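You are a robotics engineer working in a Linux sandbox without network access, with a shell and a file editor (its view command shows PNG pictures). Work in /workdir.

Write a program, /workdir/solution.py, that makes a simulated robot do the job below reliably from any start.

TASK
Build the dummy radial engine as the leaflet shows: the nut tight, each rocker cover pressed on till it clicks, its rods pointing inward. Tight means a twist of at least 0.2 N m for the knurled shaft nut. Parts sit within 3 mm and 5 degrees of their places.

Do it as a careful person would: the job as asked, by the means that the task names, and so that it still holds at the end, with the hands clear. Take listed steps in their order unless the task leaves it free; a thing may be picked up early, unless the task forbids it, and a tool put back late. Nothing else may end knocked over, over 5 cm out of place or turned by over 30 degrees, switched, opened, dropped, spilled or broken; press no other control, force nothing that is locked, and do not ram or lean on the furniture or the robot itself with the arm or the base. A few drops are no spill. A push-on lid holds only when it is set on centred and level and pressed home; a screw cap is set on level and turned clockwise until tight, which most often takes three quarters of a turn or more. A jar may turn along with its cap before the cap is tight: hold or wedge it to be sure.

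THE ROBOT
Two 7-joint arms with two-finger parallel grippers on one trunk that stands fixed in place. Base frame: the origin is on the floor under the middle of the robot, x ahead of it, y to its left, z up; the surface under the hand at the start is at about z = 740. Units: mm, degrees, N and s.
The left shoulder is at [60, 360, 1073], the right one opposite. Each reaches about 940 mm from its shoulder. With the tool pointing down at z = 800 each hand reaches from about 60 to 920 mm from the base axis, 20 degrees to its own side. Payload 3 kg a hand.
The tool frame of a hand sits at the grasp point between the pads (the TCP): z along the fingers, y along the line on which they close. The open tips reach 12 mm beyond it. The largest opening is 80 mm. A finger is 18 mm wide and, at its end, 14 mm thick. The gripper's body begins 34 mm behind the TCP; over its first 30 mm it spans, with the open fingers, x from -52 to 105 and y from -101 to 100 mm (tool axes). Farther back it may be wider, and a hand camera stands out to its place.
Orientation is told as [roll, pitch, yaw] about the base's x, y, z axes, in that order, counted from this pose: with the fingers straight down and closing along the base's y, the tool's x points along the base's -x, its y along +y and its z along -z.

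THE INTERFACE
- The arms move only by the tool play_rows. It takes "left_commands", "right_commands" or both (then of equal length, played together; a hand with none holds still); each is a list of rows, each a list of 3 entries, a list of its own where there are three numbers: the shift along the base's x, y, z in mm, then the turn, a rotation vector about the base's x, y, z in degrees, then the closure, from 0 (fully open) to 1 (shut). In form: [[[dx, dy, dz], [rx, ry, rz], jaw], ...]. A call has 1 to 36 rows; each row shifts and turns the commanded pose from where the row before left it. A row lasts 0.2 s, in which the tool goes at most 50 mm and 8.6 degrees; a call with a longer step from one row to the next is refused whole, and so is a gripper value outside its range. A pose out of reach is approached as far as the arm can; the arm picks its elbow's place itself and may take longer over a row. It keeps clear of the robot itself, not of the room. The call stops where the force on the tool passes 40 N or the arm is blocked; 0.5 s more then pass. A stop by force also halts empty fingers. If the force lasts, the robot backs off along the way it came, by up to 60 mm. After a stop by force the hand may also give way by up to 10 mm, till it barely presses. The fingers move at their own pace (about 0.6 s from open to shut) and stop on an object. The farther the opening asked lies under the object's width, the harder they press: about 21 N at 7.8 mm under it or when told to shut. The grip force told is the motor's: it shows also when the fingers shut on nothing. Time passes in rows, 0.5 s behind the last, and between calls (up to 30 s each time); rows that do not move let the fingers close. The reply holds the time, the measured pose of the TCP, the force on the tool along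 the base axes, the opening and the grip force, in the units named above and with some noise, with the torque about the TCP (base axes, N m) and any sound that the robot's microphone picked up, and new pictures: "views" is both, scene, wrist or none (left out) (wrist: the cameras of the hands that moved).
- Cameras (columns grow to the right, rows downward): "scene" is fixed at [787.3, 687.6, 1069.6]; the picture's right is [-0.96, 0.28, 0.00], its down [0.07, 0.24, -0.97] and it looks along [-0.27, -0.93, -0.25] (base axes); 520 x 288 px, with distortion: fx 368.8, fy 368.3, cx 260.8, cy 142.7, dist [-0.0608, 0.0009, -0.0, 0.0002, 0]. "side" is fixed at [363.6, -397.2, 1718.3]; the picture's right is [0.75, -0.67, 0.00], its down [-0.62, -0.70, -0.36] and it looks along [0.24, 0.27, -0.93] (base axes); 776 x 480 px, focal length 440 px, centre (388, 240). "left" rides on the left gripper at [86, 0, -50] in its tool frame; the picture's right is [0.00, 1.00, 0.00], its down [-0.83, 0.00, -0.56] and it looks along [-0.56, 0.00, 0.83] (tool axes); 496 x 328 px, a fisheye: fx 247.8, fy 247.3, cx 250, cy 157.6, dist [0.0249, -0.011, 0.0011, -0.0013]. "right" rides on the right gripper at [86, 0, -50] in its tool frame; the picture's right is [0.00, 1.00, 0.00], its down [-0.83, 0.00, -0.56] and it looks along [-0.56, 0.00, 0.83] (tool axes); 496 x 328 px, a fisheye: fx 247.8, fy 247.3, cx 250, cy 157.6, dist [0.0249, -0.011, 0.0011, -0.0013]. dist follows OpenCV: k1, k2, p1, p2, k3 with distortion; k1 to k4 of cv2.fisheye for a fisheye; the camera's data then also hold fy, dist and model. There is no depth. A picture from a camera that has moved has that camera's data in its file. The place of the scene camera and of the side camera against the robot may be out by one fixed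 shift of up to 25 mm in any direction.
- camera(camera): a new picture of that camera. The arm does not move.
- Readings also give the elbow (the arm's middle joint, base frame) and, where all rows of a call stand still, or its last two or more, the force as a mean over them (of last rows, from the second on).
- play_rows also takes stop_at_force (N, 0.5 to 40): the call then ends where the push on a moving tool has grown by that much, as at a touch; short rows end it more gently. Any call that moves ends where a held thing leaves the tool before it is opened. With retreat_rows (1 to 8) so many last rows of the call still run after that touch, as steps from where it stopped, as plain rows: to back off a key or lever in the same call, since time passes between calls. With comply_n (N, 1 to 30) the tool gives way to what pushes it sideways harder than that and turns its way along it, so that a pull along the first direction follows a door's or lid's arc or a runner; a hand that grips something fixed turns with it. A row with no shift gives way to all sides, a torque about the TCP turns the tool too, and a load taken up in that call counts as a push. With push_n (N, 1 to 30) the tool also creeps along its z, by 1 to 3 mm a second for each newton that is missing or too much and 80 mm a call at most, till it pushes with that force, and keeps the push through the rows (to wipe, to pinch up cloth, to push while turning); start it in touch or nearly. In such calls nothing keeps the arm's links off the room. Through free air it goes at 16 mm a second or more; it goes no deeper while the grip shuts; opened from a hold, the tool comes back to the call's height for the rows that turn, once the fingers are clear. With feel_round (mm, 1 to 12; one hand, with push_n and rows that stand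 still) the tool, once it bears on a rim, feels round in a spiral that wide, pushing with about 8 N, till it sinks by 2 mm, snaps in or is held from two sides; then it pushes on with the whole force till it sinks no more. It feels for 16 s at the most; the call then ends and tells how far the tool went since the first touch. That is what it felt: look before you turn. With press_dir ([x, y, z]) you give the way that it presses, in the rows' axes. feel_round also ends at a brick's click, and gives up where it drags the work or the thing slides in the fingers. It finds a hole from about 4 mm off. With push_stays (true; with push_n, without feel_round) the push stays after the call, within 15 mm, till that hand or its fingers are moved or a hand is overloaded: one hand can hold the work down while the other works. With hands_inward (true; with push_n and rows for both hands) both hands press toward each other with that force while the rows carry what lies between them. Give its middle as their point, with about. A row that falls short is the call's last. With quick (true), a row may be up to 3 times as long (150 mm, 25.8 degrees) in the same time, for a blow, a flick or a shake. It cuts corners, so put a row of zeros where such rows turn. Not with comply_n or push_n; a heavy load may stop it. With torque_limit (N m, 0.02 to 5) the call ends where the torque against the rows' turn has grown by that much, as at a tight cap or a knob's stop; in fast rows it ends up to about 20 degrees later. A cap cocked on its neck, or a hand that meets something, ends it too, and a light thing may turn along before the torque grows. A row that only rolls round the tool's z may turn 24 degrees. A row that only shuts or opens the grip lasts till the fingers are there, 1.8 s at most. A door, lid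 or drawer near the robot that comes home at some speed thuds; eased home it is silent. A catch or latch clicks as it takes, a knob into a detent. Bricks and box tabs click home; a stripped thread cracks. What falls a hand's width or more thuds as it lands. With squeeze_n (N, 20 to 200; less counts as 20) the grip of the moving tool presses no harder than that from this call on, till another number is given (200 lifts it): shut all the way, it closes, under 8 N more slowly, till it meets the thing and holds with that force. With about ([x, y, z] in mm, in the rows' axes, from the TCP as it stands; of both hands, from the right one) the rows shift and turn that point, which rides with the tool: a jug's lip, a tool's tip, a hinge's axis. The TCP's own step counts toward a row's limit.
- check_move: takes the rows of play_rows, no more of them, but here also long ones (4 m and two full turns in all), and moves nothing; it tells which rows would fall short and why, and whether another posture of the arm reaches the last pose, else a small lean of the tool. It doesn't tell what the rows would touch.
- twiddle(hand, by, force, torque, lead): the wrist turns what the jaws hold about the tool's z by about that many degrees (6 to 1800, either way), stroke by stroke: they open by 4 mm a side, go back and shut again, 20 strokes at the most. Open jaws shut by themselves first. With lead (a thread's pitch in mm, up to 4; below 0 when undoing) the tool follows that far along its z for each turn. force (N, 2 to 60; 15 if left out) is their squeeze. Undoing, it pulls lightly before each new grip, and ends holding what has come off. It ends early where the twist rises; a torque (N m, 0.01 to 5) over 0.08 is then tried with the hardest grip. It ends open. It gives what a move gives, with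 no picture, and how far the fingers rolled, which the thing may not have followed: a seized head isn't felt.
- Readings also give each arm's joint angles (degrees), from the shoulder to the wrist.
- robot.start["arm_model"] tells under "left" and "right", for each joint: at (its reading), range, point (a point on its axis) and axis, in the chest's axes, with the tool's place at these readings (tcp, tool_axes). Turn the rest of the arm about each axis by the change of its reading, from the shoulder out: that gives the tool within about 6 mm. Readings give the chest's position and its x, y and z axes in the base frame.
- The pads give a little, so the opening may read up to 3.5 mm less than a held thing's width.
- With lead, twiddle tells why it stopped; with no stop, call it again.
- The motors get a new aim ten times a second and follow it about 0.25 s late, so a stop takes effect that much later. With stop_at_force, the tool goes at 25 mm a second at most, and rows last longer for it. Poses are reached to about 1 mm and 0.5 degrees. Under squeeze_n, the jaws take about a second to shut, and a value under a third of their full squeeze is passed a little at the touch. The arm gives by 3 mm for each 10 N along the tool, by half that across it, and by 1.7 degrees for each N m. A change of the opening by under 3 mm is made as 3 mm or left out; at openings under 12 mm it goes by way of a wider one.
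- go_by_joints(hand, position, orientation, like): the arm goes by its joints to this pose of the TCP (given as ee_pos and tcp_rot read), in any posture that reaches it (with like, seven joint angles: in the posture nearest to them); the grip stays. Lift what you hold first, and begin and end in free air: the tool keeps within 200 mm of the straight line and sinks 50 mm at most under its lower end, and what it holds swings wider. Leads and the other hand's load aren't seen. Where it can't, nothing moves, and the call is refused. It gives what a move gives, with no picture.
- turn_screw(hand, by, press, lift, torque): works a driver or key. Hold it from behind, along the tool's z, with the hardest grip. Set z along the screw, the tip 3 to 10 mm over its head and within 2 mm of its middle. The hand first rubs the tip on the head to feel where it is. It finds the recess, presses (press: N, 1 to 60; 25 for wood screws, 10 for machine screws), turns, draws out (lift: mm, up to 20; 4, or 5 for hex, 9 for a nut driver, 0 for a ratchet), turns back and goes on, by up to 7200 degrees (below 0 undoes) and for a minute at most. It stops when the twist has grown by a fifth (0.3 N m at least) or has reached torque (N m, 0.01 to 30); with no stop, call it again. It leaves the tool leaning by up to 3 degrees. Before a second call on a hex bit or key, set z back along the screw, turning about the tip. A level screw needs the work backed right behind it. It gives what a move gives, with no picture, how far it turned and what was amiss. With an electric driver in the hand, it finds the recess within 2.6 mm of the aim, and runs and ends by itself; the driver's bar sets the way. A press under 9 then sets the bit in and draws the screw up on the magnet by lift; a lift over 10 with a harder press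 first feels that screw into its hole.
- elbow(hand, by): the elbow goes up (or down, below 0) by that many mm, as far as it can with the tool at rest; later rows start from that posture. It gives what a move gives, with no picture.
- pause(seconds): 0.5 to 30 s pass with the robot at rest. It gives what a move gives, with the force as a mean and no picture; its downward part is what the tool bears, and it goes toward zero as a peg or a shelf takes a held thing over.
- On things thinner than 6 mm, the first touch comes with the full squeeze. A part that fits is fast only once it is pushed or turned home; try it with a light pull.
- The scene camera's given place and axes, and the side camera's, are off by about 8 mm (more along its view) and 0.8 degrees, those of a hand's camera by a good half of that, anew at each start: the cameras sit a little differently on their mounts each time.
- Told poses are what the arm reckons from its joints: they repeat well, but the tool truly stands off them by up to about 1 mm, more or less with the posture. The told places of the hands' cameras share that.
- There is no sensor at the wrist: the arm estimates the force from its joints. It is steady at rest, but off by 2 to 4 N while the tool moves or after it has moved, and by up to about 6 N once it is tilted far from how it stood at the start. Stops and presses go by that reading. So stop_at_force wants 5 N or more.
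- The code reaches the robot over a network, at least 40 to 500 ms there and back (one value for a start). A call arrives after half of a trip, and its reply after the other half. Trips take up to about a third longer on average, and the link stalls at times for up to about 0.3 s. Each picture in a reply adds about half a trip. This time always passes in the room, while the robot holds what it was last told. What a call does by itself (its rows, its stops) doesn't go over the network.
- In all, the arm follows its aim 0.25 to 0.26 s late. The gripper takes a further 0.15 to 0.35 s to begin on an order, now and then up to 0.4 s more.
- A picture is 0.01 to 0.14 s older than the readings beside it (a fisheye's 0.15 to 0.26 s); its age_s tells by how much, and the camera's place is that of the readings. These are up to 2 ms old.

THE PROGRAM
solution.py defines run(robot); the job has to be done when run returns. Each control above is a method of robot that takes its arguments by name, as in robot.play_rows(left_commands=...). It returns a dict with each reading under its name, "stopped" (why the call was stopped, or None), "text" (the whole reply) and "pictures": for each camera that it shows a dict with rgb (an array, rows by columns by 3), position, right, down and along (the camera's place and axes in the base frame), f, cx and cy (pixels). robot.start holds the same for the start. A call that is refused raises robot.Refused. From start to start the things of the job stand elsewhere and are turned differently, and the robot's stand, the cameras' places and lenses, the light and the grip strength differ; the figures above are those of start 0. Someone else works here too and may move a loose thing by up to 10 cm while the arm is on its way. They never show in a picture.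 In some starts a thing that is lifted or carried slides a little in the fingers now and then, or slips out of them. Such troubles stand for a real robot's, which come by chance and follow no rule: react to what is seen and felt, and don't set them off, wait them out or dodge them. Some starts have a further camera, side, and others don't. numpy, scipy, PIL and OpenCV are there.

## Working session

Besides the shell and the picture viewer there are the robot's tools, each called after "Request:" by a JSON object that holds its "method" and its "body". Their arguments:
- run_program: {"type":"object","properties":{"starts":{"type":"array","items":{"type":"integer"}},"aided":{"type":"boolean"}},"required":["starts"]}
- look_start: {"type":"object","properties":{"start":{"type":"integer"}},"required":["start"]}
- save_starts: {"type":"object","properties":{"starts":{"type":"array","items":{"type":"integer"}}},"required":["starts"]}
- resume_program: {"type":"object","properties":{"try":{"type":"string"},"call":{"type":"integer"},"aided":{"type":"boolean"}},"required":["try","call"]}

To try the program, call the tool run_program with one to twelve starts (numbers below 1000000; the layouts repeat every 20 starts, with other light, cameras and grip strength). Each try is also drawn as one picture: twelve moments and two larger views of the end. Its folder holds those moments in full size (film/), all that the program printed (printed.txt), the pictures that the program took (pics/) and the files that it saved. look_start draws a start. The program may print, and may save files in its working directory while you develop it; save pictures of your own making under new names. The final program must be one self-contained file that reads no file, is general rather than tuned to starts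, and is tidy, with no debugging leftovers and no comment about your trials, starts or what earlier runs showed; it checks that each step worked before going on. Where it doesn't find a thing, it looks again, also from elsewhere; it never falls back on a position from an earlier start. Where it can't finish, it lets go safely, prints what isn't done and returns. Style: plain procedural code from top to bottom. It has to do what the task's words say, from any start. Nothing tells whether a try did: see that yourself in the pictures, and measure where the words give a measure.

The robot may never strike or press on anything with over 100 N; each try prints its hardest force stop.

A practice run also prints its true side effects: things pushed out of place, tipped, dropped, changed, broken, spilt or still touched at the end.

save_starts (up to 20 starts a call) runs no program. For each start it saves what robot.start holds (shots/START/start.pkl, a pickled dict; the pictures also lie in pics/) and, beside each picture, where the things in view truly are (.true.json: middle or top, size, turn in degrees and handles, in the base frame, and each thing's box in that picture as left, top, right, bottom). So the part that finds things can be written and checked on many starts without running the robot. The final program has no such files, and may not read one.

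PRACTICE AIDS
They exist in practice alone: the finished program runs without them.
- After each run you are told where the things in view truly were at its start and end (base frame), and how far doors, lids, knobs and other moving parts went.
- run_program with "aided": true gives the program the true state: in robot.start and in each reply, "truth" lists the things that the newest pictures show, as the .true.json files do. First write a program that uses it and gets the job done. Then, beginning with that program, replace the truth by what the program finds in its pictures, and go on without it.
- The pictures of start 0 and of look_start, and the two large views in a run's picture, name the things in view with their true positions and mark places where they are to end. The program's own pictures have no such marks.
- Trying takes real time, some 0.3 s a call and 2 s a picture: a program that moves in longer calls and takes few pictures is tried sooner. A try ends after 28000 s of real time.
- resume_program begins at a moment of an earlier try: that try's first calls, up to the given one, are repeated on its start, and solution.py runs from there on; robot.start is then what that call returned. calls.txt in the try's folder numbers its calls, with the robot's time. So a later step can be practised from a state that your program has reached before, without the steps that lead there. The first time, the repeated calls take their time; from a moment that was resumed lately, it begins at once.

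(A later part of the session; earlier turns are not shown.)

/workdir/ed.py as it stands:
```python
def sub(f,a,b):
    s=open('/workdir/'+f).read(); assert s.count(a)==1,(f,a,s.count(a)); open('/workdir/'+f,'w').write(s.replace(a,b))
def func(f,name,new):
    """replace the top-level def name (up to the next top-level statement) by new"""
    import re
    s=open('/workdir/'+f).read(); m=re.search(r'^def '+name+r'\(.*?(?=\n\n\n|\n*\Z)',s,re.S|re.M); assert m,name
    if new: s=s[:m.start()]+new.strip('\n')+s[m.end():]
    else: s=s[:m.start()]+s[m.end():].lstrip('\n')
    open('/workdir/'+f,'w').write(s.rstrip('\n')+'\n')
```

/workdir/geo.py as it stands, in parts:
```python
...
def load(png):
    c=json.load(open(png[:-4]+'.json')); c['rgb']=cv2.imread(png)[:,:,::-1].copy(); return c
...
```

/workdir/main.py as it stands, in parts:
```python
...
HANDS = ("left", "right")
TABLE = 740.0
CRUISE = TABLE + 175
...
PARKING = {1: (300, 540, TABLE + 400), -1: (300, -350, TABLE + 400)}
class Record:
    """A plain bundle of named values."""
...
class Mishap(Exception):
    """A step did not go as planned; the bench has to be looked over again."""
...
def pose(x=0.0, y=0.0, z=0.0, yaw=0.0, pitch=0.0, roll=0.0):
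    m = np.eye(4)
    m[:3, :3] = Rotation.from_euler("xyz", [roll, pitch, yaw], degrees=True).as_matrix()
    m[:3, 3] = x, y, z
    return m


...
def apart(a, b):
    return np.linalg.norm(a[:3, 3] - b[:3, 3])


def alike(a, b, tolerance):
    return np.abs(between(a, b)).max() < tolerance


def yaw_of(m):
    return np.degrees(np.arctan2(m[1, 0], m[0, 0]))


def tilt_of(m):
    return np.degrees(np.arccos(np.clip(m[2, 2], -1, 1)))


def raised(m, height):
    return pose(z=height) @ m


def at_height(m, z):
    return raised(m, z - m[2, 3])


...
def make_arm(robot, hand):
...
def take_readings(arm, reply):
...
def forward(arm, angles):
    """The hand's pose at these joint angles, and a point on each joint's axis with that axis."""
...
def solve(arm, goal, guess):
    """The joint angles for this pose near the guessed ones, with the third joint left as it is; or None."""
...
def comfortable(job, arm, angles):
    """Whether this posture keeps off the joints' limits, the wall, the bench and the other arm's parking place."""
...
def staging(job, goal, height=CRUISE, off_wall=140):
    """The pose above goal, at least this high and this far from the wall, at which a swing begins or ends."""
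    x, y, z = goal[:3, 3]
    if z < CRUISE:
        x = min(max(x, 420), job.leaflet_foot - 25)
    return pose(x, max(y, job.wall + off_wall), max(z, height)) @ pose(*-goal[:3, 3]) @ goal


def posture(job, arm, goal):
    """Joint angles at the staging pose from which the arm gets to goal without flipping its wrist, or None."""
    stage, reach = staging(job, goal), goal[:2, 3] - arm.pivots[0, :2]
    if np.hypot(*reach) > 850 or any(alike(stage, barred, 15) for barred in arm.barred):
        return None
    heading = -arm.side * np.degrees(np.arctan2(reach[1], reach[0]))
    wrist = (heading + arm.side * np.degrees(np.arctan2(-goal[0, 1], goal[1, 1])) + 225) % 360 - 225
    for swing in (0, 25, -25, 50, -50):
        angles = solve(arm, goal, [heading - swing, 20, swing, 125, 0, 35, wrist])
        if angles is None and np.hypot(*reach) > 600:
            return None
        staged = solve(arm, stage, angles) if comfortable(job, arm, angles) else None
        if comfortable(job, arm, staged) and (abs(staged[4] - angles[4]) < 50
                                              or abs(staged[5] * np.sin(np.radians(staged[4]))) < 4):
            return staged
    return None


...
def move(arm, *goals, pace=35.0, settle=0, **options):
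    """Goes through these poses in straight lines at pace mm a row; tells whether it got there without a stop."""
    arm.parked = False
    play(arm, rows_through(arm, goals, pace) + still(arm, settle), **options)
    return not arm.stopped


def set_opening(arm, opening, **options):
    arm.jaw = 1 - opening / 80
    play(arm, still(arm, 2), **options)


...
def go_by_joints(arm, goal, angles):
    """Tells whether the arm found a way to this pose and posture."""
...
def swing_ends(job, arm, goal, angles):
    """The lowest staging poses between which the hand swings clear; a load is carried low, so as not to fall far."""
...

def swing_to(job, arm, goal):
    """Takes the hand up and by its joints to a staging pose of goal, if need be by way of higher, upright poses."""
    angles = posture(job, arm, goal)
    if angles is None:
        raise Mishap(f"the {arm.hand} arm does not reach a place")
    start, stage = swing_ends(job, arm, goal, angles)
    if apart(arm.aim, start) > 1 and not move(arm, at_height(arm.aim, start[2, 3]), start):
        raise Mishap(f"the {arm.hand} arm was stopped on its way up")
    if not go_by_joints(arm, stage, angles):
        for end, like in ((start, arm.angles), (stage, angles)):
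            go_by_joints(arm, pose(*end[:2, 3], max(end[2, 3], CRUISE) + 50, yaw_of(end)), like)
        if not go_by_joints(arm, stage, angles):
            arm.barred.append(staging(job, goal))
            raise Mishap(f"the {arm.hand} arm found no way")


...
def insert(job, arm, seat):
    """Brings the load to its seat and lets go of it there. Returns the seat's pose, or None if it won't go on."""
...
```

```bash
cd /workdir; export OMP_NUM_THREADS=1 OPENBLAS_NUM_THREADS=1; cat > /tmp/k.py <<'EOF'
import sys; sys.path.insert(0,'/workdir')
from off import *
S=pickle.load(open('/workdir/slim.pkl','rb'))
def arm_of(run,h):
    return make_arm(Record(start=S[run][0][2]),h)
cases=[('031_start155','right',(323,-219,755,170,12)),('031_start154','right',(408,-444,755,177,12)),('030_start147','right',(332,-384,754,0,0)),
 ('031_start151','right',(343,-286,758,80,-10)),('028_start131','left',(341,244,759,-154,0)),('031_start154','right',(365,-405,754,169,0)),('030_start147','right',(383,-292,755,154,12))]
for run,h,(x,y,z,yaw,p) in cases:
    arm=arm_of(run,h); goal=pose(x,y,z,yaw,p); print(run,x,y,yaw,p)
    reach=goal[:2,3]-arm.pivots[0,:2]
    heading=-arm.side*np.degrees(np.arctan2(reach[1],reach[0]))
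    wrist=(heading+arm.side*np.degrees(np.arctan2(-goal[0,1],goal[1,1]))+225)%360-225
    for swing in (0,25,-25,50,-50,75,-75):
        a=solve(arm,goal,[heading-swing,20,swing,125,0,35,wrist]); row=[]
        for zz in (z,790,820,850,880,915):
            a=solve(arm,at_height(goal,zz),a) if a is not None else None
            row.append('None' if a is None else '%d/%d/%d/%d'%(a[3],a[4],a[5],a[6]))
        print('  ',swing,*['%-18s'%r for r in row])
EOF
python3 /tmp/k.py; cat tplan.py
```

```text
031_start155 323 -219 170 12
   0 171/23/-23/-151    173/39/-15/-163    None               None               None               None              
   25 157/-118/14/-39    162/-105/9/-51     168/-84/5/-71      178/-26/3/-117     179/4/12/-138      179/12/23/-144    
   -25 172/-2/-22/-129    175/17/-14/-145    None               None               None               None              
   50 163/63/-42/-197    165/73/-28/-198    162/97/-20/-219    155/128/-20/-254   150/151/-23/-281   148/170/-27/-305  
   -50 170/-37/-25/-98    175/-12/-14/-123   None               None               None               None              
   75 None               None               None               None               None               None              
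   -75 None               None               None               None               None               None              
031_start154 408 -444 177 12
   0 164/-8/-19/-185    167/-14/-13/-181   None               None               None               None              
   25 163/24/-20/-214    166/20/-13/-208    169/0/-6/-192      None               None               None              
   -25 148/115/9/-287     153/102/5/-275     159/80/2/-255      169/18/0/-205      170/-11/8/-184     170/-17/17/-180   
   50 157/59/-28/-250    159/68/-17/-252    None               None               None               None              
   -50 152/111/25/-273    155/101/16/-269    159/85/8/-257      170/-6/0/-187      169/-35/10/-167    168/-41/22/-163   
   75 145/54/-93/-302    151/73/-62/-283    153/89/-36/-281    148/113/-26/-300   143/139/-25/-326   139/165/-27/-355  
   -75 None               None               None               None               None               None              
030_start147 332 -384 0 0
   0 173/0/-9/-5        176/0/0/-5         177/0/7/-5         178/0/17/-5        178/0/26/-5        177/0/36/-5       
   25 168/52/-9/-45      None               None               None               None               None              
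   -25 168/-51/-9/35      None               None               None               None               None              
   50 160/86/-23/-82     154/119/-20/-115   150/141/-22/-140   148/158/-25/-159   147/171/-29/-174   146/182/-34/-188  
   -50 160/-86/-23/72     154/-119/-20/105   150/-141/-22/130   148/-158/-25/149   147/-171/-29/164   146/-182/-34/178  
   75 None               None               None               None               None               None              
   -75 None               None               None               None               None               None              
031_start151 343 -286 80 -10
   0 159/100/8/-154     165/81/8/-135      171/58/9/-114      175/36/14/-97      176/24/22/-87      176/17/31/-82     
   25 171/-7/-12/-70     None               None               None               None               None              
   -25 159/100/15/-150    165/84/11/-136     172/55/8/-112      177/15/12/-83      177/0/20/-71       176/-7/30/-65     
   50 168/47/-13/-113    174/-6/-4/-70      None               None               None               None              
   -50 160/101/27/-146    164/87/16/-137     173/48/6/-107      177/-15/12/-63     176/-29/23/-53     175/-35/35/-47    
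   75 None               None               None               None               None               None              
   -75 None               None               None               None               None               None              
028_start131 341 244 -154 0
   0 168/0/-4/-131      171/0/2/-131       172/0/9/-131       173/0/17/-131      173/0/25/-131      172/0/34/-131     
   25 None               None               None               None               None               None              
   -25 None               None               None               None               None               None              
   50 None               None               None               None               None               None              
   -50 None               None               None               None               None               None              
   75 None               None               None               None               None               None              
   -75 None               None               None               None               None               None              
031_start154 365 -405 169 0
   0 167/0/-5/-177      170/0/2/-177       171/0/9/-177       172/0/17/-177      172/0/25/-177      171/0/34/-177     
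   25 None               None               None               None               None               None              
   -25 None               None               None               None               None               None              
   50 None               None               None               None               None               None              
   -50 None               None               None               None               None               None              
   75 None               None               None               None               None               None              
   -75 None               None               None               None               None               None              
030_start147 383 -292 154 12
   0 151/-115/6/-37     158/-97/5/-57      164/-75/5/-78      170/-48/7/-101     173/-29/13/-116    173/-19/22/-124   
   25 153/-110/14/-47    158/-97/10/-59     164/-77/6/-77      171/-36/5/-110     174/-5/11/-133     174/6/21/-141     
   -25 168/-3/-18/-129    170/18/-11/-148    None               None               None               None              
   50 156/-109/28/-56    159/-98/18/-61     163/-80/9/-75      173/-5/3/-132      173/26/13/-153     172/35/25/-161    
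   -50 163/-47/-21/-91    169/-26/-11/-113   None               None               None               None              
   75 None               None               None               None               None               None              
   -75 None               None               None               None               None               None              
from off import *
from multiprocessing import Pool
class R: pass
def newjob(d):
    r=R(); r.start=d['start']
    return Record(arms=[make_arm(r,h) for h in HANDS],mat=d['mat'],wall=d['wall'],leaflet=d['L'],clutter=d['C'],leaflet_foot=d['L'][:,0].min(),plate=d['E'],engine=PLATE,mounted=[],
                  loose=[Record(part=KIT[k],place=p) for k,p in d['K']],failed_grasps=[],begun=False,surveys=0)
def one(s):
    job=newjob(D[s]); t=time.time()
    out=f'{s} n{len(job.loose)} '; worst=99; carry=[]
    def leg(arm,goal):
        for a in job.arms:
            if a is not arm and not a.parked: leg2(a,pose(*PARKING[a.side])); a.parked=True
        leg2(arm,goal); arm.parked=False
    def leg2(arm,goal):
        nonlocal worst
        q=posture(job,arm,goal); st=swing_ends(job,arm,goal,q)[1]; h=st[2,3] if st[2,3]>goal[2,3]+1 else 0
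        if abs(st[1,3]-staging(job,goal)[1,3])>1: carry.append(9000+st[1,3]-job.wall)
        if arm.load: carry.append(h-TABLE)
        elif h>CRUISE: carry.append(-(h-TABLE))
        a=solve(arm,goal,q); arm.aim=goal
        if a is None: print("NOSOLVE",s,arm.hand,goal[:3,3],Rotation.from_matrix(goal[:3,:3]).as_euler("xyz",True),q); a=q
        arm.angles=a
    main.look_past_load=lambda job,arm,goal:goal
    out+=str([len(list(views_around(job,a,job.plate[:3,3]))) for a in job.arms])+str(len(survey_views(job)))
    for part in KIT:
        out+=' '+part.name[:3]+':'
        for n in range(20):
            if not open_seats(job,part): break
            try: p=plan_step(job,part)
            except Mishap: out+='STUCK'; break
            leg(p.arm,p.start@p.way.grasp); job.loose.remove(p.item)
            p.arm.load=Record(part=p.item.part,way=p.way,held=inv(p.way.grasp)); p.arm.opening=p.way.width
            if p.seat is not None:
                leg(p.arm,job.plate@p.seat@p.way.grasp); p.arm.load=None
                p.arm.aim=raised(p.arm.aim,45)
                set_mounted(job,job.mounted+[(part,pose(z=80) if part is NUT else p.seat)])
                out+=p.arm.hand[0]+str(part.holds.index(p.way))
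            else:
                tool=free_place(job,p.arm); p.item.place=at_height(tool@p.arm.load.held,TABLE); leg(p.arm,tool); p.arm.load=None; job.loose.append(p.item)
                out+=f'[{p.arm.hand[0]} c{p.way.cost:.0f} t{tilt_of(p.way.grasp):.0f} {p.start[1,3]-job.wall:.0f}]'
    return out+f' t{time.time()-t:.0f} carry{np.array(carry,int).tolist()}'
D=pickle.load(open('jobs.pkl','rb'))
if __name__=='__main__':
    with Pool(2) as p:
        for o in p.imap(one,range(20)): print(o,flush=True)
```

```bash
cd /workdir; grep -B3 -m2 REFUSED runs/020_start39/log.txt | cut -c1-200; for r in 022_start0 025_start136 029_start142; do grep -B2 -A2 REFUSED runs/$r/log.txt | cut -c1-200; done
cat > /tmp/x.txt <<'EOF'


def run(robot):
    arms = {h: make_arm(robot, h) for h in HANDS}
    arm = arms["right"]
    go_by_joints(arms["left"], pose(*PARKING[1]), np.array([-37.6, -48.3, 0.6, 150.1, 0.4, 78.1, -37.2]))
    def say(t):
        print(t, np.round(arm.tool[:3, 3]).tolist(), np.round(arm.angles).astype(int).tolist(), arm.stopped)
    target, like = pose(433.35, 11.27, 875, -82.8, 12), np.array([45, 10, 0, 135, 20, 25, 100.])
    def stuck():
        if not go_by_joints(arm, pose(420, -219.7, 915, 169, 12), np.array([1.7, -14.6, 22.4, 164.6, -3.9, 19.2, -141.6])):
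            return False
        arm.jaw = 1 - 44 / 80
        move(arm, pose(323.5, -219.6, 831, 169, 12), settle=3)
        move(arm, pose(323.1, -219.4, 800.6, 170.1, 12))
        move(arm, pose(323.1, -219.4, 755.6, 170.1, 12), pace=4, stop_at_force=10)
        say("down")
        move(arm, pose(323.1, -219.4, 875, 170.1, 12), pose(420, -219.1, 875, 170.1, 12))
        say("up")
        return True
    def free():
        ok = go_by_joints(arm, target, like)
        say("go %s" % ok)
        return ok
    def a():
        move(arm, pose(420, -219.1, 965, 170.1))
    def b():
        move(arm, pose(500, -219.1, 915, 170.1))
    def c():
        take_readings(arm, robot.elbow(hand="right", by=100))
    def d():
        angles = np.clip(arm.angles, arm.limits[0] + 25, arm.limits[1] - 25)
        move(arm, raised(forward(arm, angles)[0], 20))
    for first in (a, b, c, d):
        if not stuck():
            print("cannot set up"); break
        if free():
            continue
        for way in [first] + [w for w in (d, c, b, a) if w is not first]:
            way(); say(way.__name__)
            if free():
                break
EOF
python3 -c "import off"; cat main.py /tmp/x.txt > solution.py
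```

```text
MOUNTED 6
PLAN cylinder right hold 1 cost 3 tilt 0 from [501.23 307.86 740.1 ] 1 seat -2
#151 287.5 r4 [495.7, -64.9, 914.5] [0.0, 0.0, -19.2] op 41.7 0.1 F [1.1, 0.5, 0.7] T -0.04  
REFUSED go_by_joints [480.237019320458, 307.50652528352015, 915.0] [0.0, 0.0, -179.02399592628547] it found no way there; nothing moved
#152 288.5 rJ [495.6, -64.5, 965.0] [0.1, 0.0, -19.2] op 41.7 0.0 F [-1.3, -1.0, -1.1] T -0.05   [33, 4, 1, 130, 0, 46, 54]
REFUSED go_by_joints [480.237019320458, 307.50652528352015, 965.0] [0.0, 0.0, -179.02399592628547] it found no way there; nothing moved
MOUNTED 18
#1162 3337.1 l4 [548.8, -165.4, 914.7] [0.0, -0.1, 22.5] op 44.4 0.0 F [-2.8, -3.8, 1.1] T 0.1  
REFUSED go_by_joints [300.0, 540.0, 1140.0] [0.0, 0.0, 0.0] it found no way there; nothing moved
#1163 3338.7 lJ [549.0, -165.5, 964.8] [0.0, -0.1, 22.5] op 44.4 0.0 F [-2.5, -4.1, -0.9] T -0.01   [50, 36, -3, 82, 2, 62, 68]
#1164 3342.3 lJ [299.9, 540.0, 1190.1] [-0.3, -0.1, 0.0] op 44.4 0.1 F [1.2, -3.4, 0.4] T 0.17   [-36, -48, -1, 142, 0, 85, -36]
   carry 135.0
#174 355.5 r5 [495.4, 140.7, 874.2] [-0.2, 31.9, -18.6] op 31.0 38.3 F [-2.0, 1.9, -0.6] T 0.03  
REFUSED go_by_joints [420.0, -212.0505807509021, 875.0] [0.0, 31.999999999999993, 178.24353023997205] it found no way there; nothing moved
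#175 357.0 rJ [494.9, 140.7, 964.8] [-0.1, 0.2, -18.5] op 31.0 37.7 F [0.1, 0.2, -0.9] T -0.1   [60, 26, -13, 98, 7, 56, 63]
#176 362.6 rJ [420.2, -212.3, 965.2] [0.0, -0.1, 178.0] op 31.0 37.5 F [-0.1, 0.9, 1.0] T -0.08   [63, -24, -42, 155, -22, 46, -139]
#421 868.6 r6 [633.1, -83.1, 833.9] [-0.1, -0.2, -179.9] op 44.0 0.0 F [0.1, 1.0, -0.3] T -0.08  
#422 870.4 r3 [633.0, -83.4, 834.0] [-0.1, -0.2, 179.9] op 26.4 18.8 F [0.4, 1.5, 1.1] T -0.04  
REFUSED play_rows None None row 1 steps farther than a row can; nothing moved
SAY refused row 1 steps farther than a row can; nothing moved
#423 872.3 r2 [633.0, -83.4, 834.0] [-0.1, -0.2, 179.9] op 44.4 0.0 F [0.7, 1.4, 0.7] T -0.06  
```

Request:
{"method": "run_program", "body": {"starts": [155], "aided": true}}

```text
start 155: the program ran to its end; ended at 92 s after 25 calls; force stops 0; side effects: none; picture: runs/032_start155/film.png
truly, at the start (base frame, mm): engine backplate middle [444.0, -75.0, 787.0], turned -88.0 degrees; finned cylinder middle [320.0, 77.0, 755.0], turned 0.0 degrees; finned cylinder middle [473.0, 66.0, 755.0], turned 5.0 degrees; finned cylinder middle [360.0, 132.0, 755.0], turned 3.0 degrees; finned cylinder middle [455.0, 133.0, 755.0], turned 14.0 degrees; finned cylinder middle [360.0, 187.0, 755.0], turned -8.0 degrees; finned cylinder middle [459.0, 210.0, 755.0], turned -18.0 degrees; finned cylinder middle [357.0, 252.0, 755.0], turned 17.0 degrees; crankcase front middle [603.0, 149.0, 754.0], turned 120.0 degrees; ignition ring middle [621.0, -384.0, 744.0], turned 173.0 degrees; gear housing middle [460.0, 290.0, 752.0], turned -77.0 degrees; rocker cover middle [307.0, -216.0, 746.0], turned -10.0 degrees; rocker cover middle [559.0, -252.0, 746.0],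 turned 30.0 degrees; rocker cover middle [344.0, -270.0, 746.0], turned 7.0 degrees; rocker cover middle [435.0, -235.0, 746.0], turned 27.0 degrees; rocker cover middle [314.0, -333.0, 746.0], turned -40.0 degrees
truly, at the end (base frame, mm): engine backplate middle [444.0, -75.0, 787.0], turned -88.0 degrees; finned cylinder middle [320.0, 77.0, 755.0], turned 0.0 degrees; finned cylinder middle [473.0, 66.0, 755.0], turned 5.0 degrees; finned cylinder middle [360.0, 132.0, 755.0], turned 3.0 degrees; finned cylinder middle [455.0, 133.0, 755.0], turned 14.0 degrees; finned cylinder middle [360.0, 187.0, 755.0], turned -8.0 degrees; finned cylinder middle [459.0, 210.0, 755.0], turned -18.0 degrees; finned cylinder middle [357.0, 252.0, 755.0], turned 17.0 degrees; crankcase front middle [603.0, 149.0, 754.0], turned 120.0 degrees; ignition ring middle [621.0, -384.0, 744.0], turned 173.0 degrees; gear housing middle [460.0, 290.0, 752.0], turned -77.0 degrees; rocker cover middle [307.0, -216.0, 746.0], turned -10.0 degrees; rocker cover middle [559.0, -252.0, 746.0], turned 30.0 degrees; rocker cover middle [344.0, -270.0, 746.0], turned 7.0 degrees; rocker cover middle [435.0, -235.0, 746.0], turned 27.0 degrees; rocker cover middle [314.0, -333.0, 746.0], turned -40.0 degrees
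down [323.0, -219.0, 755.0] [-14, 20, 28, 158, -118, 16, -40] None
up [420.0, -220.0, 874.0] [82, 25, -68, 136, -141, -28, -6] None
go True [433.0, 12.0, 875.0] [54, 14, -9, 136, 27, 26, 104] None
down [323.0, -219.0, 755.0] [-13, 20, 27, 158, -118, 16, -40] None
up [420.0, -220.0, 874.0] [82, 25, -68, 136, -141, -28, -6] None
go True [433.0, 11.0, 876.0] [54, 13, -9, 136, 27, 26, 104] None
down [323.0, -219.0, 755.0] [-14, 21, 29, 158, -117, 16, -42] None
up [420.0, -220.0, 874.0] [82, 25, -68, 136, -141, -28, -6] None
go True [433.0, 12.0, 875.0] [53, 14, -8, 136, 27, 26, 104] None
down [323.0, -220.0, 755.0] [-13, 20, 28, 158, -118, 16, -40] None
up [420.0, -219.0, 874.0] [81, 25, -67, 136, -141, -29, -6] None
go True [434.0, 11.0, 875.0] [53, 13, -8, 136, 27, 26, 104] None
```

```bash
cd /workdir; cat > /tmp/x.txt <<'EOF'


def run(robot):
    arms = {h: make_arm(robot, h) for h in HANDS}
    arm = arms["right"]
    go_by_joints(arms["left"], pose(*PARKING[1]), np.array([-37.6, -48.3, 0.6, 150.1, 0.4, 78.1, -37.2]))
    def say(t):
        print(t, np.round(arm.tool[:3, 3]).tolist(), np.round(arm.angles).astype(int).tolist(), arm.stopped)
    target, like = pose(433.35, 11.27, 875, -82.8, 12), np.array([45, 10, 0, 135, 20, 25, 100.])
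    def stuck():
        if not go_by_joints(arm, pose(420, -219.7, 915, 169, 12), np.array([1.7, -14.6, 22.4, 164.6, -3.9, 19.2, -141.6])):
            return False
        arm.jaw = 1 - 44 / 80
        move(arm, pose(323.5, -219.6, 831, 169, 12), settle=3)
        move(arm, pose(323.1, -219.4, 800.6, 170.1, 12))
        move(arm, pose(323.1, -219.4, 755.6, 170.1, 12), pace=4, stop_at_force=10)
        move(arm, pose(323.1, -219.4, 875, 170.1, 12), pose(420, -219.1, 875, 170.1, 12))
        say("up")
        for k in range(4):
            if not go_by_joints(arm, arm.aim, arm.angles):
                say("stuck")
                return True
            take_readings(arm, robot.elbow(hand="right", by=-8)); say("elbow")
        return True
    def free():
        ok = go_by_joints(arm, target, like)
        say("go %s" % ok)
        return ok
    def a():
        move(arm, pose(420, -219.1, 965, 170.1))
    def b():
        move(arm, pose(500, -219.1, 915, 170.1))
    def c():
        take_readings(arm, robot.elbow(hand="right", by=100))
    def d():
        angles = np.clip(arm.angles, arm.limits[0] + 25, arm.limits[1] - 25)
        move(arm, raised(forward(arm, angles)[0], 20))
    for first in (a, b, c, d):
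        if not stuck():
            print("cannot set up"); break
        if free():
            continue
        for way in [first] + [w for w in (d, c, b, a) if w is not first]:
            way(); say(way.__name__)
            if free():
                break
EOF
cat main.py /tmp/x.txt > solution.py
```

```text
(no output)
```

Request:
{"method": "run_program", "body": {"starts": [155], "aided": true}}

```text
start 155: the program ran to its end; ended at 129 s after 57 calls; force stops 0; side effects: none; picture: runs/033_start155/film.png
truly, at the start (base frame, mm): engine backplate middle [444.0, -75.0, 787.0], turned -88.0 degrees; finned cylinder middle [320.0, 77.0, 755.0], turned 0.0 degrees; finned cylinder middle [473.0, 66.0, 755.0], turned 5.0 degrees; finned cylinder middle [360.0, 132.0, 755.0], turned 3.0 degrees; finned cylinder middle [455.0, 133.0, 755.0], turned 14.0 degrees; finned cylinder middle [360.0, 187.0, 755.0], turned -8.0 degrees; finned cylinder middle [459.0, 210.0, 755.0], turned -18.0 degrees; finned cylinder middle [357.0, 252.0, 755.0], turned 17.0 degrees; crankcase front middle [603.0, 149.0, 754.0], turned 120.0 degrees; ignition ring middle [621.0, -384.0, 744.0], turned 173.0 degrees; gear housing middle [460.0, 290.0, 752.0], turned -77.0 degrees; rocker cover middle [307.0, -216.0, 746.0], turned -10.0 degrees; rocker cover middle [559.0, -252.0, 746.0], turned 30.0 degrees; rocker cover middle [344.0, -270.0, 746.0], turned 7.0 degrees; rocker cover middle [435.0, -235.0, 746.0], turned 27.0 degrees; rocker cover middle [314.0, -333.0, 746.0], turned -40.0 degrees
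truly, at the end (base frame, mm): engine backplate middle [444.0, -75.0, 787.0], turned -88.0 degrees; finned cylinder middle [320.0, 77.0, 755.0], turned 0.0 degrees; finned cylinder middle [473.0, 66.0, 755.0], turned 5.0 degrees; finned cylinder middle [360.0, 132.0, 755.0], turned 3.0 degrees; finned cylinder middle [455.0, 133.0, 755.0], turned 14.0 degrees; finned cylinder middle [360.0, 187.0, 755.0], turned -8.0 degrees; finned cylinder middle [459.0, 210.0, 755.0], turned -18.0 degrees; finned cylinder middle [357.0, 252.0, 755.0], turned 17.0 degrees; crankcase front middle [603.0, 149.0, 754.0], turned 120.0 degrees; ignition ring middle [621.0, -384.0, 744.0], turned 173.0 degrees; gear housing middle [460.0, 290.0, 752.0], turned -77.0 degrees; rocker cover middle [360.0, -217.0, 746.0], turned -3.0 degrees; rocker cover middle [559.0, -252.0, 746.0], turned 30.0 degrees; rocker cover middle [344.0, -270.0, 746.0], turned 7.0 degrees; rocker cover middle [435.0, -235.0, 746.0], turned 27.0 degrees; rocker cover middle [314.0, -333.0, 746.0], turned -40.0 degrees
up [420.0, -219.0, 874.0] [82, 26, -69, 136, -139, -29, -8] None
elbow [420.0, -219.0, 875.0] [84, 28, -72, 137, -135, -30, -12] None
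elbow [420.0, -219.0, 875.0] [86, 29, -74, 138, -132, -31, -14] None
elbow [420.0, -219.0, 875.0] [87, 30, -75, 138, -129, -32, -17] None
elbow [420.0, -219.0, 875.0] [87, 31, -76, 138, -127, -32, -19] None
go True [434.0, 11.0, 875.0] [52, 14, -8, 136, 27, 26, 104] None
up [420.0, -219.0, 874.0] [82, 25, -68, 136, -141, -28, -5] None
elbow [420.0, -219.0, 875.0] [84, 27, -71, 137, -136, -29, -10] None
elbow [420.0, -219.0, 875.0] [85, 28, -72, 137, -134, -30, -12] None
elbow [420.0, -219.0, 875.0] [86, 29, -74, 138, -132, -30, -14] None
elbow [420.0, -219.0, 875.0] [86, 30, -74, 138, -131, -31, -15] None
go True [433.0, 11.0, 875.0] [52, 13, -7, 136, 26, 25, 105] None
up [420.0, -219.0, 874.0] [82, 26, -69, 136, -139, -29, -8] None
elbow [420.0, -219.0, 875.0] [85, 28, -72, 137, -134, -30, -12] None
elbow [420.0, -219.0, 875.0] [86, 29, -74, 138, -132, -31, -15] None
elbow [420.0, -219.0, 875.0] [87, 31, -76, 138, -129, -32, -18] None
elbow [420.0, -219.0, 875.0] [87, 31, -76, 138, -129, -32, -18] None
go True [433.0, 12.0, 875.0] [52, 14, -8, 136, 27, 26, 104] None
up [420.0, -219.0, 874.0] [81, 25, -67, 136, -141, -29, -5] None
elbow [420.0, -219.0, 875.0] [84, 27, -71, 137, -136, -30, -10] None
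elbow [420.0, -219.0, 875.0] [85, 28, -72, 137, -134, -30, -12] None
elbow [420.0, -219.0, 875.0] [86, 29, -74, 137, -132, -31, -14] None
elbow [420.0, -219.0, 875.0] [87, 31, -75, 138, -130, -32, -17] None
go True [433.0, 12.0, 875.0] [53, 14, -8, 136, 27, 26, 104] None
```

```bash
cd /workdir; python3 - <<'EOF'
import pickle
S=pickle.load(open('/workdir/slim.pkl','rb'))
r=S['031_start155'][685][2]; print(r['left_ee_pos'],r['left_joint angles'])
EOF
cat > /tmp/x.txt <<'EOF'


def run(robot):
    arms = {h: make_arm(robot, h) for h in HANDS}
    arm = arms["right"]
    go_by_joints(arms["left"], pose(*PARKING[1]), np.array([-37.6, -48.3, 0.6, 150.1, 0.4, 78.1, -37.2]))
    def say(t):
        print(t, np.round(arm.tool[:3, 3]).tolist(), np.round(arm.angles).astype(int).tolist(), arm.opening, arm.stopped)
    target, like = pose(433.35, 11.27, 875, -82.8, 12), np.array([45, 10, 0, 135, 20, 25, 100.])
    def stuck(first):
        if not go_by_joints(arm, pose(420, -219.7, 915, 169, 12), np.array([1.7, -14.6, 22.4, 164.6, -3.9, 19.2, -141.6])):
            return False
        if first: arm.jaw = 1 - 44 / 80
        move(arm, pose(323.5, -219.6, 831, 169, 12), settle=3)
        move(arm, pose(323.1, -219.4, 800.6, 170.1, 12))
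        move(arm, pose(323.1, -219.4, 755.6 + 2 * (not first), 170.1, 12), pace=4, stop_at_force=10)
        set_opening(arm, 0)
        move(arm, pose(323.1, -219.4, 875, 170.1, 12), pose(420, -219.1, 875, 170.1, 12))
        say("up")
        return True
    def free():
        ok = go_by_joints(arm, target, like)
        say("go %s" % ok)
        return ok
    def a():
        move(arm, pose(420, -219.1, 965, 170.1))
    def b():
        move(arm, pose(500, -219.1, 915, 170.1))
    def c():
        take_readings(arm, robot.elbow(hand="right", by=100))
    def d():
        angles = np.clip(arm.angles, arm.limits[0] + 25, arm.limits[1] - 25)
        move(arm, raised(forward(arm, angles)[0], 20))
    for first in (a, b, c, d):
        if not stuck(first is a):
            print("cannot set up"); break
        if free():
            continue
        for way in [first] + [w for w in (d, c, b, a) if w is not first]:
            way(); say(way.__name__)
            if free():
                break
EOF
cat main.py /tmp/x.txt > solution.py
```

```text
[299.7, 540.6, 1140.1] [-37.6, -48.3, 0.4, 150.2, 0.5, 78.0, -37.4]
```

Request:
{"method": "run_program", "body": {"starts": [155], "aided": true}}

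```text
start 155: the program crashed; ended at 67 s after 28 calls; force stops 0; side effects: none; picture: runs/034_start155/film.png
truly, at the start (base frame, mm): engine backplate middle [444.0, -75.0, 787.0], turned -88.0 degrees; finned cylinder middle [320.0, 77.0, 755.0], turned 0.0 degrees; finned cylinder middle [473.0, 66.0, 755.0], turned 5.0 degrees; finned cylinder middle [360.0, 132.0, 755.0], turned 3.0 degrees; finned cylinder middle [455.0, 133.0, 755.0], turned 14.0 degrees; finned cylinder middle [360.0, 187.0, 755.0], turned -8.0 degrees; finned cylinder middle [459.0, 210.0, 755.0], turned -18.0 degrees; finned cylinder middle [357.0, 252.0, 755.0], turned 17.0 degrees; crankcase front middle [603.0, 149.0, 754.0], turned 120.0 degrees; ignition ring middle [621.0, -384.0, 744.0], turned 173.0 degrees; gear housing middle [460.0, 290.0, 752.0], turned -77.0 degrees; rocker cover middle [307.0, -216.0, 746.0], turned -10.0 degrees; rocker cover middle [559.0, -252.0, 746.0], turned 30.0 degrees; rocker cover middle [344.0, -270.0, 746.0], turned 7.0 degrees; rocker cover middle [435.0, -235.0, 746.0], turned 27.0 degrees; rocker cover middle [314.0, -333.0, 746.0], turned -40.0 degrees
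truly, at the end (base frame, mm): engine backplate middle [444.0, -75.0, 787.0], turned -88.0 degrees; finned cylinder middle [320.0, 77.0, 755.0], turned 0.0 degrees; finned cylinder middle [473.0, 66.0, 755.0], turned 5.0 degrees; finned cylinder middle [360.0, 132.0, 755.0], turned 3.0 degrees; finned cylinder middle [455.0, 133.0, 755.0], turned 14.0 degrees; finned cylinder middle [360.0, 187.0, 755.0], turned -8.0 degrees; finned cylinder middle [459.0, 210.0, 755.0], turned -18.0 degrees; finned cylinder middle [357.0, 252.0, 755.0], turned 17.0 degrees; crankcase front middle [603.0, 149.0, 754.0], turned 120.0 degrees; ignition ring middle [621.0, -384.0, 744.0], turned 173.0 degrees; gear housing middle [460.0, 290.0, 752.0], turned -77.0 degrees; rocker cover middle [442.0, -8.0, 769.0], turned 104.0 degrees; rocker cover middle [559.0, -252.0, 746.0], turned 30.0 degrees; rocker cover middle [344.0, -270.0, 746.0], turned 7.0 degrees; rocker cover middle [435.0, -235.0, 746.0], turned 27.0 degrees; rocker cover middle [314.0, -333.0, 746.0], turned -40.0 degrees
up [420.0, -219.0, 874.0] [82, 25, -68, 136, -140, -28, -7] 29.6 None
go False [420.0, -219.0, 874.0] [82, 25, -68, 136, -140, -28, -7] 29.6 None
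a [420.0, -219.0, 903.0] [68, 17, -51, 130, -163, -33, 16] 29.6 None
go False [420.0, -219.0, 903.0] [68, 17, -51, 130, -163, -33, 16] 29.6 None
d [518.0, -160.0, 862.0] [66, 19, -44, 134, -137, 6, 18] 29.6 None
go False [518.0, -160.0, 862.0] [66, 19, -44, 134, -137, 6, 18] 29.6 None
c [519.0, -160.0, 861.0] [55, 16, -33, 136, -132, 9, 9] 29.6 None
go True [433.0, 12.0, 875.0] [50, 13, -5, 136, 26, 25, 105] 29.6 None
up [421.0, -220.0, 875.0] [82, 25, -68, 136, -141, -28, -6] 29.6 None
go False [421.0, -220.0, 875.0] [82, 25, -68, 136, -141, -28, -6] 29.6 None
b [449.0, -220.0, 890.0] [54, 20, -38, 125, -164, -32, 16] 29.6 None
go False [449.0, -220.0, 890.0] [54, 20, -38, 125, -164, -32, 16] 29.6 None
d [495.0, -158.0, 885.0] [88, 19, -64, 137, -138, 2, 24] 29.6 None
go False [495.0, -158.0, 885.0] [88, 19, -64, 137, -138, 2, 24] 29.6 None
c [496.0, -158.0, 884.0] [62, 9, -40, 142, -123, 11, 0] 29.6 None
Traceback (most recent call last):
  File "solution.py", line 1696, in run
    if free():
       ~~~~^^
  File "solution.py", line 1677, in free
    ok = go_by_joints(arm, target, like)
  File "solution.py", line 829, in go_by_joints
    raise Mishap(f"the {arm.hand} arm was stopped on its way")
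<run_path>.Mishap: the right arm was stopped on its way
```

```bash
cd /workdir; export OMP_NUM_THREADS=1 OPENBLAS_NUM_THREADS=1; cat > /tmp/e3.py <<'EOF'
import sys; sys.path.insert(0,'/workdir')
from ed import *
B='src/b.py'
sub(B,'''def posture(job, arm, goal):
''','''def folds_too_far(arm, goal, staged):
    """Whether the elbow joint meets its limit above goal, where the wrist passes closest to the shoulder."""
    passing = staged if staged[3] < 145 else solve(arm, at_height(goal, max(goal[2, 3], TABLE + 120)), staged)
    return passing is None or passing[3] > arm.limits[1, 3] - 1.5


def posture(job, arm, goal):
''')
sub(B,'''        if comfortable(job, arm, staged) and (abs(staged[4] - angles[4]) < 50
                                              or abs(staged[5] * np.sin(np.radians(staged[4]))) < 4):
            return staged
''','''        if not comfortable(job, arm, staged) or folds_too_far(arm, goal, staged):
            continue
        if abs(staged[4] - angles[4]) < 50 or abs(staged[5] * np.sin(np.radians(staged[4]))) < 4:
            return staged
''')
func(B,'swing_to','''
def detours(job, arm, start, stage, angles):
    """Yields lists of (pose, joint angles) on the way to stage: none, two high upright ones, and many in small steps."""
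    yield []
    yield [(pose(*end[:2, 3], max(end[2, 3], CRUISE) + 50, yaw_of(end)), like)
           for end, like in ((start, arm.angles), (stage, angles))]
    yield [(staging(job, forward(arm, like)[0], CRUISE + 50, 200), like)
           for like in np.linspace(arm.angles, angles, 7)[1:-1]]


def swing_to(job, arm, goal):
    """Takes the hand up and by its joints to a staging pose of goal."""
    angles = posture(job, arm, goal)
    if angles is None:
        raise Mishap(f"the {arm.hand} arm does not reach a place")
    start, stage = swing_ends(job, arm, goal, angles)
    if apart(arm.aim, start) > 1 and not move(arm, at_height(arm.aim, start[2, 3]), start):
        raise Mishap(f"the {arm.hand} arm was stopped on its way up")
    for detour in detours(job, arm, start, stage, angles):
        for tool, like in detour:
            go_by_joints(arm, tool, like)
        if go_by_joints(arm, stage, angles):
            return
    if not alike(goal, pose(*PARKING[arm.side]), 1):
        arm.barred.append(staging(job, goal))
    raise Mishap(f"the {arm.hand} arm found no way")
''')
EOF
python3 /tmp/e3.py; python3 -c "import off"
cat > /tmp/x.txt <<'EOF'


def run(robot):
    arms = {h: make_arm(robot, h) for h in HANDS}
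    arm = arms["right"]
    job = Record(wall=-540, leaflet_foot=680)
    go_by_joints(arms["left"], pose(*PARKING[1]), np.array([-37.6, -48.3, 0.6, 150.1, 0.4, 78.1, -37.2]))
    def say(t):
        print(t, np.round(arm.tool[:3, 3]).tolist(), "tilt %.0f" % tilt_of(arm.tool), np.round(arm.angles).astype(int).tolist(), arm.opening, arm.stopped)
    def stuck(first):
        if not go_by_joints(arm, pose(420, -219.7, 915, 169, 12), np.array([1.7, -14.6, 22.4, 164.6, -3.9, 19.2, -141.6])):
            return False
        if first: arm.jaw = 1 - 44 / 80
        move(arm, pose(323.5, -219.6, 831, 169, 12), settle=3)
        move(arm, pose(323.1, -219.4, 800.6, 170.1, 12))
        move(arm, pose(323.1, -219.4, 755.6 + 2 * (not first), 170.1, 12), pace=4, stop_at_force=10)
        set_opening(arm, 0)
        move(arm, pose(323.1, -219.4, 875, 170.1, 12), pose(420, -219.1, 875, 170.1, 12))
        say("up")
        return True
    for k, goal in enumerate((pose(433.35, 11.27, 875, -82.8, 12), pose(*PARKING[-1]))):
        stuck(k == 0)
        angles = posture(job, arm, goal)
        for detour in detours(job, arm, arm.aim, goal, angles):
            for tool, like in detour:
                say("  step %s" % go_by_joints(arm, tool, like))
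            ok = go_by_joints(arm, goal, angles); say("go %s" % ok)
            if ok: break
EOF
cat main.py /tmp/x.txt > solution.py
```

```text
(no output)
```

Request:
{"method": "run_program", "body": {"starts": [155], "aided": true}}

```text
start 155: the program crashed; ended at 36 s after 27 calls; force stops 0; side effects: re cover0 is still touched; picture: runs/035_start155/film.png
truly, at the start (base frame, mm): engine backplate middle [444.0, -75.0, 787.0], turned -88.0 degrees; finned cylinder middle [320.0, 77.0, 755.0], turned 0.0 degrees; finned cylinder middle [473.0, 66.0, 755.0], turned 5.0 degrees; finned cylinder middle [360.0, 132.0, 755.0], turned 3.0 degrees; finned cylinder middle [455.0, 133.0, 755.0], turned 14.0 degrees; finned cylinder middle [360.0, 187.0, 755.0], turned -8.0 degrees; finned cylinder middle [459.0, 210.0, 755.0], turned -18.0 degrees; finned cylinder middle [357.0, 252.0, 755.0], turned 17.0 degrees; crankcase front middle [603.0, 149.0, 754.0], turned 120.0 degrees; ignition ring middle [621.0, -384.0, 744.0], turned 173.0 degrees; gear housing middle [460.0, 290.0, 752.0], turned -77.0 degrees; rocker cover middle [307.0, -216.0, 746.0], turned -10.0 degrees; rocker cover middle [559.0, -252.0, 746.0], turned 30.0 degrees; rocker cover middle [344.0, -270.0, 746.0], turned 7.0 degrees; rocker cover middle [435.0, -235.0, 746.0], turned 27.0 degrees; rocker cover middle [314.0, -333.0, 746.0], turned -40.0 degrees
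truly, at the end (base frame, mm): engine backplate middle [444.0, -75.0, 787.0], turned -88.0 degrees; finned cylinder middle [320.0, 77.0, 755.0], turned 0.0 degrees; finned cylinder middle [473.0, 66.0, 755.0], turned 5.0 degrees; finned cylinder middle [360.0, 132.0, 755.0], turned 3.0 degrees; finned cylinder middle [455.0, 133.0, 755.0], turned 14.0 degrees; finned cylinder middle [360.0, 187.0, 755.0], turned -8.0 degrees; finned cylinder middle [459.0, 210.0, 755.0], turned -18.0 degrees; finned cylinder middle [357.0, 252.0, 755.0], turned 17.0 degrees; crankcase front middle [603.0, 149.0, 754.0], turned 120.0 degrees; ignition ring middle [621.0, -384.0, 744.0], turned 173.0 degrees; gear housing middle [460.0, 290.0, 752.0], turned -77.0 degrees; rocker cover middle [580.0, -291.0, 1088.0], turned -134.0 degrees; rocker cover middle [559.0, -252.0, 746.0], turned 30.0 degrees; rocker cover middle [344.0, -270.0, 746.0], turned 7.0 degrees; rocker cover middle [435.0, -235.0, 746.0], turned 27.0 degrees; rocker cover middle [314.0, -333.0, 746.0], turned -40.0 degrees
up [420.0, -219.0, 874.0] tilt 12 [82, 25, -68, 136, -139, -28, -7] 29.6 None
go False [420.0, -219.0, 874.0] tilt 12 [82, 25, -68, 136, -139, -28, -7] 29.6 None
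  step False [420.0, -219.0, 874.0] tilt 12 [82, 25, -68, 136, -139, -28, -7] 29.6 None
  step False [420.0, -219.0, 874.0] tilt 12 [82, 25, -68, 136, -139, -28, -7] 29.6 None
go False [420.0, -219.0, 874.0] tilt 12 [82, 25, -68, 136, -139, -28, -7] 29.6 None
  step True [465.0, -123.0, 965.0] tilt 24 [102, 27, -85, 128, -130, -33, 34] 29.6 None
  step False [465.0, -123.0, 965.0] tilt 24 [102, 27, -85, 128, -130, -33, 34] 29.6 None
  step False [465.0, -123.0, 965.0] tilt 24 [102, 27, -85, 128, -130, -33, 34] 29.6 None
  step False [465.0, -123.0, 965.0] tilt 24 [102, 27, -85, 128, -130, -33, 34] 29.6 None
  step False [465.0, -123.0, 965.0] tilt 24 [102, 27, -85, 128, -130, -33, 34] 29.6 None
go False [465.0, -123.0, 965.0] tilt 24 [102, 27, -85, 128, -130, -33, 34] 29.6 None
go False [465.0, -123.0, 965.0] tilt 24 [102, 27, -85, 128, -130, -33, 34] 29.6 None
  step False [465.0, -123.0, 965.0] tilt 24 [102, 27, -85, 128, -130, -33, 34] 29.6 None
  step False [465.0, -123.0, 965.0] tilt 24 [102, 27, -85, 128, -130, -33, 34] 29.6 None
go False [465.0, -123.0, 965.0] tilt 24 [102, 27, -85, 128, -130, -33, 34] 29.6 None
  step True [535.0, -123.0, 973.0] tilt 38 [84, 12, -70, 133, -109, -13, 28] 29.6 None
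  step True [586.0, -180.0, 1020.0] tilt 44 [72, -3, -60, 138, -88, 7, 24] 29.6 None
  step True [582.0, -271.0, 1071.0] tilt 39 [49, -17, -40, 142, -64, 25, 17] 29.6 None
Traceback (most recent call last):
  File "solution.py", line 1699, in run
    say("  step %s" % go_by_joints(arm, tool, like))
                      ~~~~~~~~~~~~^^^^^^^^^^^^^^^^^
  File "solution.py", line 836, in go_by_joints
    raise Mishap(f"the {arm.hand} arm was stopped on its way")
<run_path>.Mishap: the right arm was stopped on its way
```

```bash
cd /workdir; export OMP_NUM_THREADS=1 OPENBLAS_NUM_THREADS=1; time python3 tplan.py 2>&1 | sed 's/ carry.*//' | cut -c1-260
```

```text
0 n18 [6, 6]8 cyl:r0r0r0r0r0r0r0 cra:[l c17 t10 702]l0 ign:r0 gea:l0 sha:r0 roc:r0r0r2r3r0r5r7 t30
1 n18 [6, 6]8 cyl:l0l0l0l0l0l1l1 cra:l0 ign:r0 gea:l0 sha:l0 roc:r0r0r0r0r3r2[r c8 t0 328]r0 t29
2 n18 [6, 6]8 cyl:r0r0r0r0r0r0r1 cra:l0 ign:r0 gea:l0 sha:r0 roc:r0r0r0r0r0r7[r c14 t10 309]r0 t23
3 n18 [6, 6]8 cyl:r0r0r0r0r0r0r1 cra:r0 ign:r0 gea:l0 sha:r0 roc:r0r0r0r0r3r6[r c33 t20 50]r0 t24
4 n18 [6, 6]8 cyl:l0l0l0l0l0l1l1 cra:l0 ign:r0 gea:l0 sha:r0 roc:r0r3r0r0r3r4[r c11 t10 308]r0 t26
5 n18 [6, 6]8 cyl:l0l0l0l0l0l0l1 cra:l0 ign:r0 gea:l0 sha:[r c10 t10 64]r0 roc:r0r0r0r0r0r3r7 t26
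6 n18 [6, 6]8 cyl:l0l0l0l0l0l0l1 cra:l0 ign:r0 gea:l0 sha:r0 roc:r0r0r0r0r0r5r7 t21
7 n18 [6, 6]8 cyl:l0l0l0l0l0l1[l c18 t10 592]l0 cra:l0 ign:r0 gea:r0 sha:[r c7 t10 202]r0 roc:r0r0r0r0r3r3[r c9 t10 307]r0 t32
8 n18 [6, 6]8 cyl:r0l0r0r0r0r0r1 cra:l0 ign:l0 gea:l0 sha:[r c9 t20 45]r0 roc:r0r0r0r0r2r6r6 t28
9 n18 [6, 6]8 cyl:r0r0r0r0r0r0[l c18 t10 601]l0 cra:l0 ign:r0 gea:r0 sha:r0 roc:r0r0r0r2r5r6[r c18 t40 49]r0 t27
10 n18 [6, 6]8 cyl:r0r0r0r0r1r1l1 cra:l0 ign:r0 gea:l0 sha:r0 roc:r0r0r2r2r6r0[r c9 t10 316]r0 t25
11 n18 [6, 6]8 cyl:l0l0l0l0l0r1r1 cra:r0 ign:r0 gea:r0 sha:r0 roc:r2r0r0r3r3r6[r c15 t20 89]r0 t25
12 n18 [6, 6]8 cyl:r0r0r0r0r0[l c15 t0 614]l0l0 cra:l0 ign:r0 gea:r0 sha:r0 roc:r0r0r0r2r3r2r2 t26
13 n18 [6, 6]8 cyl:r0r0r0r0r0r0r1 cra:l0 ign:r0 gea:r0 sha:r0 roc:r0r0r2r0r5r6[r c13 t20 308]r0 t27
14 n18 [6, 6]8 cyl:l0l0l0l0l0l1l1 cra:l0 ign:r0 gea:r0 sha:r0 roc:r2r0r0r3l6[r c11 t20 311]r0[r c13 t20 80]r0 t33
15 n18 [6, 6]8 cyl:l0l0l0l0l1[l c15 t0 727]r0l0 cra:l0 ign:r0 gea:r0 sha:[r c7 t10 63]r0 roc:r0r0r2r0r3l2[r c12 t10 318]r0 t32
16 n18 [6, 6]8 cyl:l0l0l0l0l1r1[l c19 t10 604]r0 cra:r0 ign:r0 gea:r0 sha:r0 roc:r2r3r0r3r0r7[r c10 t10 313]r0 t30
17 n18 [6, 6]8 cyl:l0l0l0l0r0r1r1 cra:r0 ign:r0 gea:l0 sha:r0 roc:r0r0r0r2r6[r c14 t10 307]r0[r c17 t40 74]r0 t30
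18 n18 [6, 6]8 cyl:l0l0l0l1l0[l c16 t0 652]r0r1 cra:r0 ign:r0 gea:l0 sha:r0 roc:r0r0l0r0r5r7r6 t29
19 n18 [6, 6]8 cyl:r0r0r0r0r0r0r1 cra:r0 ign:r0 gea:l0 sha:r0 roc:r0r0r0r0r0l6[r c13 t10 303]r0 t27
NOSOLVE 1 right [ 555.11 -278.44  755.71] [  0.    12.   177.42] [   9.2     3.54    0.    144.74   -7.05   20.11 -161.84]
NOSOLVE 0 right [ 532.75 -273.8   755.71] [   0.     12.   -160.04] [ -14.57    0.62   25.    148.82    5.32   18.86 -194.43]
real	4m40.895s
user	8m19.995s
sys	0m48.094s
```

```bash
cd /workdir; ls runs/035_start155; tail -5 runs/035_start155/calls.txt | cut -c1-600; tail -3 runs/034_start155/calls.txt | cut -c1-600
```

```text
calls.txt
film
film.png
pics
printed.txt
solution.py
9 29.1 s go_by_joints
10 30.8 s go_by_joints
11 32.4 s go_by_joints
12 34.9 s go_by_joints
13 35.9 s play_rows
20 59.4 s elbow
21 65.4 s go_by_joints
22 66.5 s play_rows
```

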